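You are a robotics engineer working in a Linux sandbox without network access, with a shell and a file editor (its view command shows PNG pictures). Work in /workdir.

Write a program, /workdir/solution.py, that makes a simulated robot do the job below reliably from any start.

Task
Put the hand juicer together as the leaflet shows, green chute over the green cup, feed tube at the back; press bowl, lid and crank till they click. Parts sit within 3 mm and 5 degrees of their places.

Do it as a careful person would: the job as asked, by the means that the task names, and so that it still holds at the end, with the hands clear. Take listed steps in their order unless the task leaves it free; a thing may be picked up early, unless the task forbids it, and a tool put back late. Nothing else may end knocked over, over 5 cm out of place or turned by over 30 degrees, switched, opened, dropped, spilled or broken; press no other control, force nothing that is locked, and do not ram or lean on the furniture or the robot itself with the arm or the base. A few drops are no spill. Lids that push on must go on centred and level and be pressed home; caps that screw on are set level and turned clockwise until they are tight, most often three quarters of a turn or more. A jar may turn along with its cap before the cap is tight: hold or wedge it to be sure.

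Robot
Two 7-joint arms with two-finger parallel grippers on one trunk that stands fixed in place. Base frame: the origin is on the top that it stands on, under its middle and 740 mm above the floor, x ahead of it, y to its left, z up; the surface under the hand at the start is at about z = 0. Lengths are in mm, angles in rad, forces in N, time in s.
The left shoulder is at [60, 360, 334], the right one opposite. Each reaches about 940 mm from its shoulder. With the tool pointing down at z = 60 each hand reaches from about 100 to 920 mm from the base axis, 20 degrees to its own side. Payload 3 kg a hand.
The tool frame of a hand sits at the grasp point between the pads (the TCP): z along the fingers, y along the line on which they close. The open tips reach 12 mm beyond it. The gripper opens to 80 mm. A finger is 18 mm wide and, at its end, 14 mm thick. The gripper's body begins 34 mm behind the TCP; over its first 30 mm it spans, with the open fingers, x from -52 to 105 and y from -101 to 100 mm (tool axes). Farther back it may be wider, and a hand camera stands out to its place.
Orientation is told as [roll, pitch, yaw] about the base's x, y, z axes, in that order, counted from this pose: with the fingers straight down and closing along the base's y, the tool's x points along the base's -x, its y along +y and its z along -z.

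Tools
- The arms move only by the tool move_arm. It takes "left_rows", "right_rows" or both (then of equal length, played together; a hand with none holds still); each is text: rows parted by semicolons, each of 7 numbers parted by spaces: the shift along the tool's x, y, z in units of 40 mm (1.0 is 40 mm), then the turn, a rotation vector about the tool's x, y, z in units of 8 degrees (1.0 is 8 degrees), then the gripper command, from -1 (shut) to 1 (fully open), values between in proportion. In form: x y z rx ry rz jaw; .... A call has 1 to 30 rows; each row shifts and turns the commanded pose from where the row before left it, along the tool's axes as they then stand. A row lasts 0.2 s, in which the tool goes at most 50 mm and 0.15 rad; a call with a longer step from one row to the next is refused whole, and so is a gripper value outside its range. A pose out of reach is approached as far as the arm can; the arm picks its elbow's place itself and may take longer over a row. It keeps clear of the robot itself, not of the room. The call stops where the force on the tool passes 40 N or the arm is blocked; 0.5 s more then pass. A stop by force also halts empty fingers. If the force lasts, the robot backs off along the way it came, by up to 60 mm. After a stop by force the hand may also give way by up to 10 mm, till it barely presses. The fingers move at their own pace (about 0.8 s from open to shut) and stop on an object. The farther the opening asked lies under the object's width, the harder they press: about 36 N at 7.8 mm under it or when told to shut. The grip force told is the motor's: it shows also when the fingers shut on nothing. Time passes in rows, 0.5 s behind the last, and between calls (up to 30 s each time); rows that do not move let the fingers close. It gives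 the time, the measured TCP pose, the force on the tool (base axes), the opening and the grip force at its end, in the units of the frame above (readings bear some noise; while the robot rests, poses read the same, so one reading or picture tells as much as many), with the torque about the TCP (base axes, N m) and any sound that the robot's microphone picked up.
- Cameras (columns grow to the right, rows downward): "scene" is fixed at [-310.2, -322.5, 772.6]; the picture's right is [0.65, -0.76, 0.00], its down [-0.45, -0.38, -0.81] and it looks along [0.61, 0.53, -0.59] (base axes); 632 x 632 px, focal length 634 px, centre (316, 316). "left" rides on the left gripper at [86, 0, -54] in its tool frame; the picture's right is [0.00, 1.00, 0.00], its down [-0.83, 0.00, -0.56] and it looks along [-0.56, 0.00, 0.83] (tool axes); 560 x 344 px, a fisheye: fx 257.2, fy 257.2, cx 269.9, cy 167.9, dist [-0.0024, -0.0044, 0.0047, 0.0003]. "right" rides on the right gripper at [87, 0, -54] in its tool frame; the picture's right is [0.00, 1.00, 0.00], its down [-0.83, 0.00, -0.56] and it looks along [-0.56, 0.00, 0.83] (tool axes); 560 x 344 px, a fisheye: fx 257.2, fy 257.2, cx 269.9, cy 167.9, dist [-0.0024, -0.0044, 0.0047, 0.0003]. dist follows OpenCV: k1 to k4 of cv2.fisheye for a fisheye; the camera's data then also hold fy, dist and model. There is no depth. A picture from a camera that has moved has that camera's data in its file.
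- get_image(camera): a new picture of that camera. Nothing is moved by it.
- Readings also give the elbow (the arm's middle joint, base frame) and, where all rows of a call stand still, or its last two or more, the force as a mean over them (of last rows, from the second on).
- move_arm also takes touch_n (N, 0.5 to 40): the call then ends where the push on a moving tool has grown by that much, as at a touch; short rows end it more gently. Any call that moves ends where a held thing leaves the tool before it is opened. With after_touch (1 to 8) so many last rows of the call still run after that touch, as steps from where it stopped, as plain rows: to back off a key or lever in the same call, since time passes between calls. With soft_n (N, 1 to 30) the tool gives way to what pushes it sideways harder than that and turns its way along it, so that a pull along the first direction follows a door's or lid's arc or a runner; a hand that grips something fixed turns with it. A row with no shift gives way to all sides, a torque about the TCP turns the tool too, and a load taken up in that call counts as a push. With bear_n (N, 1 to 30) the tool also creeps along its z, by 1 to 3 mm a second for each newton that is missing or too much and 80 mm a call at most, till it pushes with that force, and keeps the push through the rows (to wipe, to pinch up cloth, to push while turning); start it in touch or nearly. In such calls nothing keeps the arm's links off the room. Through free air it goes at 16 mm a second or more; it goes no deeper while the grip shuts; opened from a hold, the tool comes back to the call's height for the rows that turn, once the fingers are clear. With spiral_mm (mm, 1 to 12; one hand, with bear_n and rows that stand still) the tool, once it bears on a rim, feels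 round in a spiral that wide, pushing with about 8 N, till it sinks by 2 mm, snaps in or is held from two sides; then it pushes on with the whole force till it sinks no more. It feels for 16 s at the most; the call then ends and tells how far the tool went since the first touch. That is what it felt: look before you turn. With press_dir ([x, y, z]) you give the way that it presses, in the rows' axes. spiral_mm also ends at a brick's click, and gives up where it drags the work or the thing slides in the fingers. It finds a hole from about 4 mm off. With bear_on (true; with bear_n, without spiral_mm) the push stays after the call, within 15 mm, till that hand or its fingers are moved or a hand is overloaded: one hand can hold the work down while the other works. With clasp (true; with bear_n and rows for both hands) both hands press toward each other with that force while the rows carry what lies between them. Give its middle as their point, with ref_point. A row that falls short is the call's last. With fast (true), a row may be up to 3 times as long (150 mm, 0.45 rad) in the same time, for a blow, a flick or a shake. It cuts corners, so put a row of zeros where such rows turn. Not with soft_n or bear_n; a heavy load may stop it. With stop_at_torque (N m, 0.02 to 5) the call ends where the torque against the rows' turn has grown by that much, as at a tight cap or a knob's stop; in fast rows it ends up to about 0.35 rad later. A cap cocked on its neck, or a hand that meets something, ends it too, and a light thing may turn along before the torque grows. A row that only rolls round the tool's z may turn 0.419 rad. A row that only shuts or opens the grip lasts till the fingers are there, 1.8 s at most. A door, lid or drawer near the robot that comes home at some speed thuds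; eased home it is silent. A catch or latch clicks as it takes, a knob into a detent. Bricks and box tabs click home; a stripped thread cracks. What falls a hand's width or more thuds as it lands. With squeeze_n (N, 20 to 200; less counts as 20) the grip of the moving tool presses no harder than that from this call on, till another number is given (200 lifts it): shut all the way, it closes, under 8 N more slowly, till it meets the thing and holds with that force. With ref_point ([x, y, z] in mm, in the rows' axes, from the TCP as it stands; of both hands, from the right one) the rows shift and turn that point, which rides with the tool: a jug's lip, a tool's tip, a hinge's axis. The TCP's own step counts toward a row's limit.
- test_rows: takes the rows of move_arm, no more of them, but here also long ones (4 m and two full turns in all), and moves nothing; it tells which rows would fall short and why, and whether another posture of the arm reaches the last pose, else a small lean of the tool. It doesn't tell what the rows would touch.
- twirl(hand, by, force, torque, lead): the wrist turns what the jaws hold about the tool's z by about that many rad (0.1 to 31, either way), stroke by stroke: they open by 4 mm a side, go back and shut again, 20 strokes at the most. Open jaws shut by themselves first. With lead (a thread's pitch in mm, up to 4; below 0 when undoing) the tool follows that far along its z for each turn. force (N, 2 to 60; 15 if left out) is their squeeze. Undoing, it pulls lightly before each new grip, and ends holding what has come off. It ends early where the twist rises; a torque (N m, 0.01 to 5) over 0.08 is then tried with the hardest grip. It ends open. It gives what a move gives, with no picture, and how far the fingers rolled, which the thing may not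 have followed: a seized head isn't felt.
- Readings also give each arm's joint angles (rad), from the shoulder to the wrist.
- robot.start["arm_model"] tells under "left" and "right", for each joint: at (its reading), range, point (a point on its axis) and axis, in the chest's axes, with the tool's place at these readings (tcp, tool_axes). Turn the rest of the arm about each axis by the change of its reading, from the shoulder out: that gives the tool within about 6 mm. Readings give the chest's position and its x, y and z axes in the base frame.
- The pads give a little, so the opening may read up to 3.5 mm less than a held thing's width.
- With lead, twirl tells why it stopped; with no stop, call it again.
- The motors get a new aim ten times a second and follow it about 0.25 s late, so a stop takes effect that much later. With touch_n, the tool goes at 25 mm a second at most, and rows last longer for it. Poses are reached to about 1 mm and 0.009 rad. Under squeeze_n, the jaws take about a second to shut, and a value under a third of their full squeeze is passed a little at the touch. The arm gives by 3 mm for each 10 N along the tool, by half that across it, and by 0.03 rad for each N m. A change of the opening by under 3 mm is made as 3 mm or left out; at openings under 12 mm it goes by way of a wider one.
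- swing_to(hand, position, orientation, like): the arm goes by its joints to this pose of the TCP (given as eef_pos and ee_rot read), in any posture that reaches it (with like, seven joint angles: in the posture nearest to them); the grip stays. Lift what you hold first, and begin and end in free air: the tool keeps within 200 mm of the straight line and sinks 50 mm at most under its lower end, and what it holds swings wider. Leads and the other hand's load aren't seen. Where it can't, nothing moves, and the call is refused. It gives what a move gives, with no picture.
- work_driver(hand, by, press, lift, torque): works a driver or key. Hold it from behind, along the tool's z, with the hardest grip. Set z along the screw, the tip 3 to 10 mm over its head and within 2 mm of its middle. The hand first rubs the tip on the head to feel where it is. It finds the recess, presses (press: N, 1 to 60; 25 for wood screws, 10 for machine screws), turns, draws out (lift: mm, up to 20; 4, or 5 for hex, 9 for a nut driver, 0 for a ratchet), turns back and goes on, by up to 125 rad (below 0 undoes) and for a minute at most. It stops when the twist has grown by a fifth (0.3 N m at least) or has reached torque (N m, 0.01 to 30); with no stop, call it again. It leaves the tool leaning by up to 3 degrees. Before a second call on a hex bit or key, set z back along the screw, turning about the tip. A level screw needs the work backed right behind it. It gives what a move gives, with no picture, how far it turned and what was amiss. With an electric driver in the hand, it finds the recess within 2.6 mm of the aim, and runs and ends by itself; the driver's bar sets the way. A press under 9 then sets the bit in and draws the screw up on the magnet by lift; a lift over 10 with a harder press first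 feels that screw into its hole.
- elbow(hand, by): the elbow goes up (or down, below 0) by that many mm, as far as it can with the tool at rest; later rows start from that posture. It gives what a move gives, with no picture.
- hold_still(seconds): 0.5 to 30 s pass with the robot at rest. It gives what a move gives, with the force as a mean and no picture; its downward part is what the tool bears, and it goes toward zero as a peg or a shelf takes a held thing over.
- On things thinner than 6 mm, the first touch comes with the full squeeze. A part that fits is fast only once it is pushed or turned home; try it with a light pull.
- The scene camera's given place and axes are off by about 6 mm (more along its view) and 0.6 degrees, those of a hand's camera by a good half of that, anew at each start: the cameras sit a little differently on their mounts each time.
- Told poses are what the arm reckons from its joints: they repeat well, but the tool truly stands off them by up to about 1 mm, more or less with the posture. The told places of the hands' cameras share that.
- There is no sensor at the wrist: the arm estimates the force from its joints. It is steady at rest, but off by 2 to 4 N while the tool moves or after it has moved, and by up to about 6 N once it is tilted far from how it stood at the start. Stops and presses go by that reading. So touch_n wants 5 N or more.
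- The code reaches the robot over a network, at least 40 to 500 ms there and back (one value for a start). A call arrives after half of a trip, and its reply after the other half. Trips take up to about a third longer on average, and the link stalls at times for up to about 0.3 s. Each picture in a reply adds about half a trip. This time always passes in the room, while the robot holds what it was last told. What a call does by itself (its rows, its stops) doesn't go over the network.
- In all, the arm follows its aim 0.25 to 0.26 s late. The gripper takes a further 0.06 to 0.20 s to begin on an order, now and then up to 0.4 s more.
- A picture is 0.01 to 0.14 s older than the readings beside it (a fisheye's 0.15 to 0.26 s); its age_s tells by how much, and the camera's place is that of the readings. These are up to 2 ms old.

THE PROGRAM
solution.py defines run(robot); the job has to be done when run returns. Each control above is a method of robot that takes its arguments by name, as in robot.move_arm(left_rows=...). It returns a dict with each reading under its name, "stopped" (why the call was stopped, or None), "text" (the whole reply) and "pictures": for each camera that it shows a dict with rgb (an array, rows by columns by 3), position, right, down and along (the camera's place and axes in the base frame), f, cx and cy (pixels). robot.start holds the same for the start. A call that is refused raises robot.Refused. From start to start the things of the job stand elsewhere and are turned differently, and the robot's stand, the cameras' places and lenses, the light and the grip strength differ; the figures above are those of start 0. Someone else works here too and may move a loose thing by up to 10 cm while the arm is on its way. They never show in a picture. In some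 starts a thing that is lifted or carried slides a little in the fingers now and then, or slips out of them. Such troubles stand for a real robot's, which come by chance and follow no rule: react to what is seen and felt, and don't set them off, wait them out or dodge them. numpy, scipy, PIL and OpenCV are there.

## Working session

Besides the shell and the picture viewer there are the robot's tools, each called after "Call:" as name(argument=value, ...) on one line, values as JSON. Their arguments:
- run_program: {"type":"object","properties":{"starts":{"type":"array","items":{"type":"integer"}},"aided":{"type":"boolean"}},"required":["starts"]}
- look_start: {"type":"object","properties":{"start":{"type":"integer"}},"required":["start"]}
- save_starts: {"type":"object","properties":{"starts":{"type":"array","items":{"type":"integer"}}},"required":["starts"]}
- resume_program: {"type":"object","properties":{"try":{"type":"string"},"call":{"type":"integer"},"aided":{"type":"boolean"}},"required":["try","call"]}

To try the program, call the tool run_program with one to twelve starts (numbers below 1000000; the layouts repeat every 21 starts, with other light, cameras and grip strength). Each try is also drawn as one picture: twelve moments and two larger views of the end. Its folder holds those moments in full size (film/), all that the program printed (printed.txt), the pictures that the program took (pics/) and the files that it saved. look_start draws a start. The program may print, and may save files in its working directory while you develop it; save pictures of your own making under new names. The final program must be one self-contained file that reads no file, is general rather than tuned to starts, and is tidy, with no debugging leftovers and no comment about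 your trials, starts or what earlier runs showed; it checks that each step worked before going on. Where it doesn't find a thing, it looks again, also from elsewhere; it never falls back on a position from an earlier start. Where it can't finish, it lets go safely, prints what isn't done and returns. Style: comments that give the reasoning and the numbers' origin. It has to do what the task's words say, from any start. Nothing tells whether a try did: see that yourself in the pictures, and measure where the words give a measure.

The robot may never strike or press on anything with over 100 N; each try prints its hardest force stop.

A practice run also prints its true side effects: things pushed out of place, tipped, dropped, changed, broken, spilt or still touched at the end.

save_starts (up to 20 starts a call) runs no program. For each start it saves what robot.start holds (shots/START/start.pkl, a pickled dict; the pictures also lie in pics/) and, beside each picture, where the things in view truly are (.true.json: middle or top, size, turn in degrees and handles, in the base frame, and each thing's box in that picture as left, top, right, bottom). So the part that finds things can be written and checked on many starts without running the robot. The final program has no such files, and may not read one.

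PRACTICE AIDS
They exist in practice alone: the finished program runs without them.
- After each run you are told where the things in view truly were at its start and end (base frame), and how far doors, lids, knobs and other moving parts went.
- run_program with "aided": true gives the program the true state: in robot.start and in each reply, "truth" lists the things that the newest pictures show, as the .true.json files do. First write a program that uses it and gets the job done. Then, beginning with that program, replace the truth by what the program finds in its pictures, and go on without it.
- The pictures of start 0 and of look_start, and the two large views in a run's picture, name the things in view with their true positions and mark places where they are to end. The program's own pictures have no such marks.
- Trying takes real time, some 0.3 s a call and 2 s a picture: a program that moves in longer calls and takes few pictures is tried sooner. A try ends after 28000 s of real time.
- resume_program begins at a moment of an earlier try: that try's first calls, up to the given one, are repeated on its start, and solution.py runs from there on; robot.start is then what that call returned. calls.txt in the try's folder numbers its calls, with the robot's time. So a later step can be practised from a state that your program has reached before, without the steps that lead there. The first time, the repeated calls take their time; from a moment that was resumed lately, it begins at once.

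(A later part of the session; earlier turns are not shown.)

```bash
cd /workdir && ls && wc -l src/*.py && cat src/a_head.py src/b_shapes.py
```

```text
__pycache__
build.py
data.py
devlib.py
dv.py
lib.py
mont.py
pics
runs
rz.py
shots
solution.py
src
start0
tmp
vis.py
   98 src/a_head.py
  163 src/b_shapes.py
   40 src/c_models.py
  264 src/d_view.py
  151 src/e_arm.py
  716 total
"""Puts the hand juicer together in the leaflet's order.

Every part is a small model of tubes and boxes. The models' edges are fitted to the hand cameras'
pictures, which gives the parts' poses on the table, in the fingers and on the juicer, and corrects
the cameras' mounts. Each part is then taken with a grasp that is clear of its surroundings at both
ends, lowered by feel, and checked in a picture before the next one is fetched.

Lengths are in mm, angles in rad, forces in N. A pose is a 4 x 4 matrix.
"""
import itertools

import cv2
import numpy as np
from scipy import ndimage
from scipy.spatial.transform import Rotation

UP = np.array([0.0, 0.0, 1.0])
HANDS = ("left", "right")


# ---------------------------------------------------------------------------------------------
# Poses

def pose(place=(0, 0, 0), turn=(0, 0, 0)):
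    """A pose from a place and a rotation vector."""
    result = np.eye(4)
    result[:3, :3] = cv2.Rodrigues(np.array(turn, float))[0]
    result[:3, 3] = place
    return result


def yawed(angle, place=(0, 0, 0)):
    return pose(place, (0, 0, angle))


def inverse(frame):
    return np.linalg.inv(frame)


def apply(frame, points):
    """Points given in a frame (or in each of many frames), told in that frame's parent."""
    turned = np.asarray(points, float) @ np.swapaxes(frame[..., :3, :3], -1, -2)
    return turned + (frame[:3, 3] if frame.ndim == 2 else frame[..., None, :3, 3])


def shifted(frame, by):
    """The same pose moved along the base's axes."""
    result = frame.copy()
    result[..., :3, 3] += by
    return result


def rotvec(frame):
    return Rotation.from_matrix(frame[..., :3, :3]).as_rotvec()


def yaw_of(frame):
    return np.arctan2(frame[1, 0] - frame[0, 1], frame[0, 0] + frame[1, 1])


def tilt_of(frame):
    return np.arccos(np.clip(frame[..., 2, 2], -1, 1))


def wrap(angle):
    return (angle + np.pi) % (2 * np.pi) - np.pi


def length(vectors):
    return np.linalg.norm(vectors, axis=-1)


def unit(vectors):
    return vectors / (length(vectors)[..., None] + 1e-9)


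def heading(angle):
    return np.stack([np.cos(angle), np.sin(angle), np.zeros_like(angle, float)], -1)


def spread(low, high, step):
    """Evenly spaced values from low to high, no farther apart than step."""
    return np.linspace(low, high, int(np.ceil(abs(high - low) / step)) + 1)


def lattice(*axes):
    return np.stack(np.meshgrid(*axes, indexing="ij"), -1).reshape(-1, len(axes))


# The tool with its fingers straight down, closing along the base's y.
FINGERS_DOWN = pose(turn=(0, np.pi, 0))


def tool_at(place, yaw, pitch=0.0):
    """A tool pose. Its camera is behind it, seen along yaw, and a positive pitch lifts the camera."""
    return yawed(yaw, place) @ pose(turn=(0, pitch, 0)) @ FINGERS_DOWN


# ---------------------------------------------------------------------------------------------
# Shapes

# Edges are sampled this far apart: about 4 px at the nearest that the hand cameras get.
EDGE_STEP = 1.6
# Solids are shrunk by this much when sight lines are tested, so that they don't hide their own edges.
SKIN = 0.25


def slab(start, way, low, high):
    """The stretch of the lines start + t * way, t in 0..1, that lies between low and high."""
    way = np.where(np.abs(way) < 1e-9, 1e-9, way)
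    first, second = (low - start) / way, (high - start) / way
    return np.maximum(np.minimum(first, second), 0), np.minimum(np.maximum(first, second), 1)


class Tube:
    """A cylinder or cone about its frame's z, hollow if bore (the inner radius) is given."""

    def __init__(self, colour, radius, foot, top, bore=0.0, top_radius=None, frame=None):
        self.colour, self.foot, self.top, self.bore = colour, foot, top, bore
        self.radii = np.array([radius, top_radius or radius], float)
        self.frame = np.eye(4) if frame is None else frame

    def circles(self):
        """(radius, height, side of the wall, side of the end face) of each circular edge."""
        outer = [(self.radii[0], self.foot, 1, -1), (self.radii[1], self.top, 1, 1)]
        inner = [(self.bore, self.foot, -1, -1), (self.bore, self.top, -1, 1)]
        return outer + (inner if self.bore else [])

    def edges(self):
        """Points, tangents and the normals of the two faces that meet there."""
        for radius, height, wall, end in self.circles():
            out = heading(spread(0, 2 * np.pi, min(EDGE_STEP / radius, 0.4))[1:])
            yield radius * out + height * UP, np.cross(UP, out), wall * out, end * UP + 0 * out

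    def flanks(self, eye):
        """Points and tangents of the two lines along which the wall turns away from the eye."""
        heights = spread(self.foot, self.top, EDGE_STEP)[1:-1]
        slope = (self.radii[1] - self.radii[0]) / (self.top - self.foot)
        share = (self.radii[0] + slope * (eye[2] - self.foot)) / (np.hypot(eye[0], eye[1]) + 1e-9)
        if abs(share) < 1:
            radii = self.radii[0] + slope * (heights - self.foot)
            for side in (-1, 1):
                out = heading(np.arctan2(eye[1], eye[0]) + side * np.arccos(share))
                points = radii[:, None] * out + heights[:, None] * UP
                yield points, unit(UP + slope * out) + 0 * points

    def blocks(self, points, eye, skin):
        """Which of the sight lines from the points to the eye pass through this solid."""
        way = eye - points
        enter, leave = slab(points[:, 2], way[:, 2], self.foot + skin, self.top - skin)
        flat, along = points[:, :2], way[:, :2]
        nearest = np.clip(-(flat * along).sum(1) / ((along ** 2).sum(1) + 1e-9), enter, leave)
        steps = np.stack([enter, nearest, leave])
        radii = length(flat + steps[..., None] * along)
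        walls = np.interp(points[:, 2] + steps * way[:, 2], (self.foot, self.top), self.radii)
        return (enter < leave) & (radii < walls - skin).any(0) & (radii.max(0) > self.bore + skin * np.sign(self.bore))

    def surface(self, step):
        """Points and normals on the wall and the end faces."""
        rings = [(np.interp(z, (self.foot, self.top), self.radii), z, 1, 0)
                 for z in spread(self.foot, self.top, step / 2)[1::2]]
        for radius, height, end in ((self.radii[0], self.foot, -1), (self.radii[1], self.top, 1)):
            rings += [(r, height, 0, end) for r in spread(self.bore, radius, step / 2)[1::2]]
        for radius, height, wall, end in rings:
            out = heading(spread(0, 2 * np.pi, min(step / radius, 1.0))[1:])
            yield radius * out + height * UP, wall * out + end * UP


class Box:
    def __init__(self, colour, xs, ys, zs, frame=None):
        self.colour = colour
        self.limits = np.array([xs, ys, zs], float)
        self.frame = np.eye(4) if frame is None else frame

    def edges(self):
        axes = np.eye(3)
        for along, sides in itertools.product(range(3), itertools.product((0, 1), repeat=2)):
            others = [(along + 1) % 3, (along + 2) % 3]
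            points = spread(*self.limits[along], EDGE_STEP)[1:-1, None] * axes[along]
            points[:, others] = self.limits[others, sides]
            normals = [(2 * side - 1) * axes[other] + 0 * points for other, side in zip(others, sides)]
            yield points, axes[along] + 0 * points, *normals

    def flanks(self, eye):
        return ()

    def blocks(self, points, eye, skin):
        enter, leave = slab(points, eye - points, self.limits[:, 0] + skin, self.limits[:, 1] - skin)
        return enter.max(1) < leave.min(1)

    def surface(self, step):
        for axis, side in itertools.product(range(3), (0, 1)):
            points = lattice(*[[limits[side]] if k == axis else spread(*limits, step / 2)[1::2]
                               for k, limits in enumerate(self.limits)])
            yield points, (2 * side - 1) * np.eye(3)[axis] + 0 * points


class Shape:
    """A rigid thing made of solids."""

    def __init__(self, *solids):
        self.solids = solids
        self.inverses = [inverse(solid.frame) for solid in solids]
        self.sharp = [np.vstack(column) for column in zip(*map(self.open_edges, solids))]
        patches = [(apply(solid.frame, points), normals @ solid.frame[:3, :3].T, [solid.colour] * len(points))
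                   for solid in solids for points, normals in solid.surface(6)]
        self.skin, self.normals, self.colours = (np.concatenate(column) for column in zip(*patches))
        self.points = np.vstack([self.skin, self.sharp[0][::3]])
        self.low, self.high = self.points.min(0), self.points.max(0)
        self.middle = (self.low + self.high) / 2
        self.reach = length(self.points - self.middle).max()

    def open_edges(self, solid):
        """A solid's edges, but for the seams where another one of its colour carries a face on."""
        points, *vectors = (np.vstack(column) for column in zip(*solid.edges()))
        points = apply(solid.frame, points)
        tangents, first, second = (vector @ solid.frame[:3, :3].T for vector in vectors)

        def buried(offset):
            places = points + 0.3 * offset
            return np.any([other.blocks(apply(into, places), apply(into, places + 0.001), 0)
                           for other, into in zip(self.solids, self.inverses) if other.colour == solid.colour], 0)

        seam = (buried(first - 0.35 * second) | buried(second - 0.35 * first)) & ~buried(first + second)
        return [column[~seam] for column in (points, tangents, first, second)]

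    def hides(self, points, eye, skin=SKIN):
        """Which points (in this shape's frame) it hides from the eye. Clear plastic hides too, since
        it bends what is seen through it."""
        hidden = np.zeros(len(points), bool)
        for solid, into in zip(self.solids, self.inverses):
            hidden |= solid.blocks(apply(into, points), apply(into, eye), skin)
        return hidden

    def outline(self, eye):
        """Points and tangents of the edges that show from the eye, and which lie against the background."""
        points, tangents, first, second = self.sharp
        sight = eye - points
        facing = ((first * sight).sum(1) > 0).astype(int) + ((second * sight).sum(1) > 0)
        pieces = [(points[facing > 0], tangents[facing > 0], facing[facing > 0] == 1)]
        for solid, into in zip(self.solids, self.inverses):
            for line, along in solid.flanks(apply(into, eye)):
                pieces.append((apply(solid.frame, line), along @ solid.frame[:3, :3].T, np.ones(len(line), bool)))
        points, tangents, against = (np.concatenate(column) for column in zip(*pieces))
        shows = ~self.hides(points, eye)
        return points[shows], tangents[shows], against[shows]


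class Wire:
    """Broken lines that always show as edges."""

    def __init__(self, *lines):
        stretches = [(start, end - start) for line in np.array(lines) for start, end in zip(line, line[1:])]
        shares = np.linspace(0.1, 0.9, 12)[:, None]
        self.points = np.vstack([start + shares * way for start, way in stretches])
        self.tangents = np.vstack([unit(way) + 0 * shares for _, way in stretches])

    def outline(self, eye):
        return self.points, self.tangents, np.ones(len(self.points), bool)
```

```bash
cd /workdir && cat src/c_models.py src/d_view.py
```

```text
D = {}
def build():
  g=D.get
  def cup(colour):
    return Shape(Tube(colour, g('cup_r0',24.2), 0, g('cup_z',51.8), bore=g('cup_b',24.0), top_radius=g('cup_r',27.1)), Tube(colour, 24.4, 0, 3))
  CUP_REACH = g('cupx',86)
  c=g('corner',27.3)
  return {
    "stand": Shape(Box("cream", (c-125, 125-c), (-52, 52), (0, 12)), Box("cream", (-125, 125), (c-52, 52-c), (0, 12)),
                   *[Tube("cream", c, 0, 12, frame=pose((x*(125-c), y*(52-c), 0))) for x in (-1, 1) for y in (-1, 1)],
                   Tube("cream", g('col_r0',40.2), 12, g('col_z1',79.7), top_radius=g('col_r1',36.1)), Tube("cream", g('col_r1',36.1), g('col_z1',79.7), 82, top_radius=g('col_r2',34.7)),
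                   Tube("steel", g('boss_r',11.0), 82, g('boss_z1',96.2)), Tube("steel", g('boss_r',11.0), g('boss_z1',96.2), 98, top_radius=g('boss_r2',9.5)),
                   Tube("steel", g('pin_r',5.0), 98, g('pin_z1',114.7)), Tube("steel", g('pin_r',5.0), g('pin_z1',114.7), 116, top_radius=g('pin_r2',3.5)),
                   Tube("green", g('cr_r',31.0), 12, g('cr_z',12.5), bore=g('cr_b',25.5), frame=pose((CUP_REACH, 0, 0))),
                   Tube("steel", g('cr_r',31.0), 12, g('cr_z',12.5), bore=g('cr_b',25.5), frame=pose((-CUP_REACH, 0, 0)))),
    "clear cup": cup("clear"),
    "green cup": cup("green"),
    "sieve": Shape(Tube("steel", g('sv_r',28.5), g('sv_z0',10.2), g('sv_z',17.7), bore=g('sv_b',19.7)), Tube("steel", g('sv_r0',21.0), 0, g('sv_z0',10.2), bore=g('sv_b',19.7)), Tube("steel", 20, 0, 4)),
    "ring": Shape(Tube("orange", g('rg_r',23.8), 0, g('rg_z',3.8), bore=g('rg_b',11.6))),
    "bowl": Shape(Tube("clear", g('bw_r',42.0), 0, g('bw_z',46.3), bore=g('bw_b',39.0)), Tube("clear", 40, 0, g('bw_f',3.7), bore=g('bw_h',11.6)),
                  Box("green", (g('ch_x0',41.8), g('ch_x',73.9)), (-g('ch_y',13.0), g('ch_y',13.0)), (g('ch_z0',1.5), g('ch_z1',5.2))),
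                  Box("green", (g('ch_x0',41.8), g('ch_x',73.9)), (g('ch_yi',10.2), g('ch_y',13.0)), (g('ch_z0',1.5), g('ch_z',16.1))),
                  Box("green", (g('ch_x0',41.8), g('ch_x',73.9)), (-g('ch_y',13.0), -g('ch_yi',10.2)), (g('ch_z0',1.5), g('ch_z',16.1))),
                  Tube("steel", g('sp_r',5.3), 42, g('sp_x',69.8), frame=pose((0, 0, g('sp_z',7.5)), (0, -np.pi / 2, 0)))),
    "cage": Shape(Tube("green", g('cg_r0',37.8), 0, g('cg_z1',7.1), bore=g('cg_b0',34.1)), Tube("green", g('cg_r',37.8), g('cg_z2',40.7), g('cg_z',52.0), bore=g('cg_b',34.1))),
    "strainer": Shape(Tube("black", g('st_r',29.0), g('st_z0',51.8), g('st_z',61.2), bore=g('st_b',25.5)), Tube("steel", g('st_r0',25.3), 0, g('st_z0',51.8), top_radius=g('st_r1',27.5))),
    "auger": Shape(Tube("brown", g('au_r0',19.3), 0, g('au_z',48.7), top_radius=g('au_r',19.5)),
                   Tube("steel", g('sh_r',6.0), g('au_z',48.7), g('sh_z',74.3)), Tube("steel", g('ap_r',4.0), g('sh_z',74.3), g('ap_z',94.5))),
    "washer": Shape(Tube("white", g('wa_r',14.0), 0, g('wa_z',4.3), bore=g('wa_b',6.6))),
    "lid": Shape(Tube("cream", g('ld_r',45.7), 0, g('ld_z',31.9), bore=42.5), Tube("cream", 43, 28, g('ld_z',31.9), bore=g('ld_h',6.3)),
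                 Tube("cream", g('tb_r',18.5), g('ld_z',31.9), g('tb_z',51.4), bore=g('tb_b',15.4), frame=pose((0, g('tb_y',27.3), 0)))),
    "pusher": Shape(Tube("green", g('pu_r',18.3), g('pu_z0',18.0), g('pu_z1',30.0)), Tube("green", g('pu_r',18.3), g('pu_z1',30.0), g('pu_z',32.1), top_radius=g('pu_r2',16.5)), Tube("green", g('pu_s',14.4), g('pu_f',1.4), g('pu_z0',18.0))),
    "crank": Shape(Tube("steel", g('hb_r',7.3), 0, g('hb_z',30.9)), Box("steel", (0, g('ar_x',83.5)), (-g('ar_y',6.0), g('ar_y',6.0)), (g('ar_z0',24.0), g('ar_z',29.2))),
                   Tube("black", g('kn_r0',7.8), g('ar_z',29.2), g('kn_z1',43), top_radius=g('kn_r',11.0), frame=pose((g('kn_x',76.5), 0, 0))),
                   Tube("black", g('kn_r',11.0), g('kn_z1',43), g('kn_z2',55.2), frame=pose((g('kn_x',76.5), 0, 0))),
                   Tube("black", g('kn_r',11.0), g('kn_z2',55.2), 63, top_radius=g('kn_r2',7.0), frame=pose((g('kn_x',76.5), 0, 0)))),
  }
SHAPES = build()


def finger_boxes(width):
    """Both fingers at an opening, in the tool's frame: pad and tip, slanted shank, and root."""
    spans = [((0, 14), (-6, 12)), ((6, 21), (-20, -6)), ((4, 26), (-36, -20))]
    return [Box("hand", (-9, 9), sorted(side * (width / 2 + np.array(ys))), zs)
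            for side in (-1, 1) for ys, zs in spans]


# The corners of a black pad as its hand's camera sees them, counted from the pad's face.
PAD_CORNERS = [(-7.7, 0.3, -6.5), (-7.7, 7.75, -6.5), (9.9, 8.9, -5.8), (9.9, 8.85, 8.0), (9.9, 1.3, 8.0)]
# The gripper's body, which widens away from the fingers, the box on its back and the camera on its stalk.
BODY_BOXES = [Box("hand", (-20, 20), (-101, 101), (-55, -34)), Box("hand", (-31, 31), (-104, 104), (-105, -55)),
              Box("hand", (-54, -20), (-18, 18), (-88, -48)), Box("hand", (72, 106), (-14, 14), (-78, -42)),
              Box("hand", (25, 80), (-6, 6), (-90, -62))]


# ---------------------------------------------------------------------------------------------
# Pictures

# Brightness and two colour differences: clear plastic differs from the wood mostly in colour.
OPPONENT = np.array([[1 / 3, 1 / 3, 1 / 3], [0.7, -0.7, 0], [0.45, 0.45, -0.9]], np.float32)
# Beyond this many px from the middle the fisheye's picture fades to black.
LENS_RADIUS = 268


def sample(image, pixels):
    """Bilinear samples of an image at pixel places of any shape."""
    flat = pixels.reshape(-1, 2).astype(np.float32)
    rows = np.resize(flat, (len(flat) // 1024 + 1, 1024, 2))
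    values = cv2.remap(image, rows, None, cv2.INTER_LINEAR)
    return values.reshape(-1, *image.shape[2:])[:len(flat)].reshape(*pixels.shape[:-1], *image.shape[2:])


class Mount:
    """Where a hand's camera sits: as told, and the correction that its own pictures call for."""

    def __init__(self):
        self.readings = []
        self.fix = np.eye(4)

    def learn(self, tool, camera):
        self.readings.append(inverse(tool) @ camera)
        mean = np.mean(self.readings, 0)
        self.told = pose(mean[:3, 3], rotvec(mean))

    def calibrate(self, views):
        """Moves the camera till the finger pads lie where they show, in views with one opening.
        Returns whether the pads were found."""
        # The brightest of all pictures wipes out the room and leaves the black pads.
        merged = View({**views[0].picture, "rgb": np.max([view.rgb for view in views], 0)}, self, 0)
        merged.hand = []
        half = np.mean([view.width for view in views]) / 2
        pads = Wire(*[[(x, side * (half + y), z) for x, y, z in PAD_CORNERS] for side in (-1, 1)])
        fit = Fit([merged], pads, np.eye(4), [3, 3, 4, 0.004, 0.004, 0.005], self.told @ self.fix, carried=True)
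        if fit.score > 0.55:
            self.fix = inverse(self.told) @ inverse(fit.frame) @ self.told @ self.fix
        return fit.score > 0.55


class View:
    """One picture of a hand's camera, with the geometry to look things up in it."""

    def __init__(self, picture, mount, width):
        self.picture, self.rgb = picture, picture["rgb"]
        self.mount, self.width = mount, width
        axes = np.array([picture["right"], picture["down"], picture["along"]]).T
        self.told = pose(picture["position"], Rotation.from_matrix(axes).as_rotvec())
        self.focal, self.centre = float(picture["f"]), np.array([picture["cx"], picture["cy"]], np.float32)
        self.lens = [*map(float, picture["dist"][::-1]), 1.0]
        self.hand = finger_boxes(width) + BODY_BOXES[:2]
        smooth = cv2.GaussianBlur(self.rgb.astype(np.float32), (0, 0), 0.7)
        # Slopes count relative to the brightness round about, so that edges in shadow count as much.
        level = cv2.GaussianBlur(smooth.mean(2), (0, 0), 5)[..., None] + 40
        self.slopes = [np.gradient(smooth @ OPPONENT.T, axis=axis) / level for axis in (1, 0)]

    @property
    def camera(self):
        return self.told @ self.mount.fix

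    @property
    def tool(self):
        """The tool's pose. The camera's told pose is free of the noise that the tool's reading bears."""
        return self.told @ inverse(self.mount.told)

    def project(self, points):
        into = inverse(self.camera).astype(np.float32)
        local = np.asarray(points, np.float32) @ into[:3, :3].T + into[:3, 3]
        off_axis = np.hypot(local[..., 0], local[..., 1]) + 1e-6
        angle = np.arctan2(off_axis, local[..., 2])
        bent = self.focal * angle * np.polyval(np.float32(self.lens), angle * angle)
        return self.centre + local[..., :2] * (bent / off_axis)[..., None]

    def rays(self, pixels):
        offset = (pixels - self.centre) / self.focal
        angle = bent = length(offset)
        for _ in range(3):
            angle = bent / np.polyval(self.lens, angle * angle)
        local = np.concatenate([unit(offset) * np.sin(angle)[..., None], np.cos(angle)[..., None]], -1)
        return local @ self.camera[:3, :3].T

    def frames(self, pixels, border=3):
        """Which pixel places lie in the lit part of the picture."""
        size = np.array(self.rgb.shape[1::-1])
        inside = ((pixels > border) & (pixels < size - 1 - border)).all(-1)
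        return inside & (length(pixels - size / 2) < LENS_RADIUS)

    def behind_hand(self, points, margin):
        into = inverse(self.tool)
        points, eye = apply(into, points), apply(into, self.camera[:3, 3])
        return sum((box.blocks(points, eye, -margin) for box in self.hand), np.zeros(len(points))) > 0

    def shows(self, points, others=()):
        """Which points are in the picture and hidden neither by the hand nor by the other things."""
        shown = self.frames(self.project(points)) & ~self.behind_hand(points, 1.5)
        eye = self.camera[:3, 3]
        for shape, frame in others:
            if shown.any():
                into = inverse(frame)
                local, local_eye = apply(into, points[shown]), apply(into, eye)
                if length(np.cross(unit(local - local_eye), shape.middle - local_eye)).min() < shape.reach:
                    shown[shown] = ~shape.hides(local, local_eye)
        return shown


# ---------------------------------------------------------------------------------------------
# Fitting shapes to pictures

# The slope (share of the brightness per px) at which an edge counts half; the grain gives a third of it.
HALF_EDGE = 0.02
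# A shape's edges err together (light, rounded corners), so this many samples count as one measurement.
SAMPLES_PER_MEASURE = 6


class Trace:
    """A shape's visible edges in one view, and how edge-like the picture is along each one's normal."""

    def __init__(self, view, shape, frame, reach, others=()):
        eye = view.camera[:3, 3]
        points, tangents, against = shape.outline(apply(inverse(frame), eye))
        points, tangents = apply(frame, points), tangents @ frame[:3, :3].T
        self.whole = len(points)
        shown = view.shows(points, others)
        self.points, tangents, self.against = points[shown], tangents[shown], against[shown]
        self.pixels = view.project(self.points)
        along = view.project(self.points + tangents) - self.pixels
        self.weights = np.minimum(length(along) * EDGE_STEP / 3, 1) * np.where(self.against, 1, 0.6)
        along = unit(along)
        self.normals = along[:, ::-1] * (1, -1)
        # px along the normal for each mm that a point moves in space
        across = unit(np.cross(self.points - eye, tangents))
        self.levers = across * ((view.project(self.points + across) - self.pixels) * self.normals).sum(1)[:, None]
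        self.offsets = spread(-reach, reach, 0.5)
        places = self.pixels[:, None] + self.offsets[:, None] * self.normals[:, None]
        by_x, by_y = (sample(slope, places) for slope in view.slopes)
        crossing, running = (length(by_x * way[:, None, :1] + by_y * way[:, None, 1:])
                             for way in (self.normals, along))
        self.slope = crossing
        self.strength = crossing ** 2 / (crossing ** 2 + 4 * running ** 2 + HALF_EDGE ** 2)

    def peaks(self):
        """Where along the normals the edges lie (px, between samples), and how strong they are."""
        before, here, after = self.slope[:, :-2], self.slope[:, 1:-1], self.slope[:, 2:]
        is_peak = (here > before) & (here >= after)
        between = 0.25 * (after - before) / np.where(is_peak, 2 * here - before - after, 1)
        return self.offsets[1:-1] + between * is_peak, self.strength[:, 1:-1] * is_peak

    def ridges(self, blur):
        """The peaks as a profile again, each spread over about blur px."""
        places, strengths = self.peaks()
        best = np.zeros_like(self.slope)
        span = int(4 * blur) + 1
        padded_places, padded = (np.pad(a, ((0, 0), (span + 1, span + 1))) for a in (places, strengths))
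        for start in range(2 * span + 1):
            window = slice(start, start + best.shape[1])
            bell = np.exp(-0.5 * ((padded_places[:, window] - self.offsets) / blur) ** 2)
            best = np.maximum(best, padded[:, window] * bell)
        return best

    def pull(self, moved, blur):
        """For edges moved by so many px: where the picture wants them, and how firmly (0 to 1)."""
        places, strengths = self.peaks()
        votes = strengths * np.exp(-0.5 * ((places - moved[:, None]) / blur) ** 2)
        total = votes.sum(1) + 1e-9
        return (votes * places).sum(1) / total, total / (total + 0.25)

    def by_motion(self, frame):
        """px for each mm and rad that the thing moves along and about the axes of frame."""
        arms = np.cross(self.points - frame[:3, 3], self.levers)
        return np.hstack([self.levers @ frame[:3, :3], arms @ frame[:3, :3]])

    def support(self):
        return (self.weights * self.ridges(0.9)[:, len(self.offsets) // 2]).sum()


def settle(traces, jacobians, errors, sigmas, blurs):
    """The step of the unknowns that brings the traced edges onto the pictures' edges, and its
    covariance. errors tells how far the unknowns already are from what is expected of them."""
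    step = np.zeros(len(sigmas))
    for blur in blurs:
        normal, right = np.diag(sigmas ** -2.0), -errors / sigmas ** 2
        for trace, jacobian in zip(traces, jacobians):
            wanted, firmness = trace.pull(jacobian @ step, blur)
            weighted = jacobian.T * (trace.weights * firmness / (SAMPLES_PER_MEASURE * 0.5 ** 2))
            normal += weighted @ jacobian
            right += weighted @ wanted
        step = np.linalg.solve(normal, right)
    return step, np.linalg.inv(normal)


def moved_by(frame, axes, step):
    """frame after a step (shift and turn) along and about the given axes."""
    return axes @ pose(step[:3], step[3:]) @ inverse(axes) @ frame


class Fit:
    """The pose of a shape that suits some views best, near an expected pose.

    sigmas are the doubts about that pose along and about the given axes (by default its own).
    With carried, the poses are in the tool's frame. score is the share of the visible edges that the
    pictures bear out, and seen the number of edge samples behind it."""

    def __init__(self, views, shape, frame, sigmas, axes=None, others=(), carried=False):
        sigmas = np.array(sigmas, float)
        axes = frame if axes is None else axes
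        bases = [view.tool if carried else np.eye(4) for view in views]

        def trace_all(step, reach):
            placed = moved_by(frame, axes, step)
            pivot = shifted(axes, axes[:3, :3] @ step[:3])
            traces = [Trace(view, shape, base @ placed, reach, others) for view, base in zip(views, bases)]
            return traces, [trace.by_motion(base @ pivot) for trace, base in zip(traces, bases)]

        step = self.search(trace_all, sigmas)
        for blurs in ((1.5, 1.2, 1.0, 1.0), (1.0, 0.8, 0.7, 0.7)):
            more, self.covariance = settle(*trace_all(step, 4), step, sigmas, blurs)
            step = step + more
        traces = trace_all(step, 3)[0]
        self.step, self.frame = step, moved_by(frame, axes, step)
        self.seen = sum(trace.weights.sum() for trace in traces)
        self.score = sum(trace.support() for trace in traces) / max(self.seen, 20)

    @staticmethod
    def search(trace_all, sigmas):
        """The best of many random steps, drawn ever closer round the best ones so far. Plain descent
        would catch on the wrong edge of a thin wall."""
        traces, jacobians = trace_all(np.zeros(6), 1)
        jacobian = np.vstack(jacobians)
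        if not len(jacobian):
            return np.zeros(6)
        reach = np.clip(np.ceil(2.5 * np.percentile(length(jacobian * sigmas), 80)), 4, 40)
        traces = trace_all(np.zeros(6), reach)[0]
        weights = np.concatenate([trace.weights for trace in traces])
        some = slice(None, None, len(weights) // 400 + 1)
        ridges = np.vstack([trace.ridges(1.1) for trace in traces])[some] * weights[some, None]
        ridges[:, [0, -1]] = 0
        random = np.random.default_rng(0)
        best = np.zeros((1, 6))
        for scale in (1.3, 0.5, 0.25, 0.12, 0.06):
            steps = np.vstack([best, random.choice(best, 1200) + random.normal(size=(1200, 6)) * sigmas * scale])
            columns = np.clip(np.rint(2 * (steps @ jacobian[some].T + reach)), 0, ridges.shape[1] - 1).astype(int)
            scores = ridges[np.arange(len(ridges)), columns].sum(1) / weights[some].sum()
            best = steps[np.argsort(0.002 * ((steps / sigmas) ** 2).sum(1) - scores)[:12]]
        return best[0]
```

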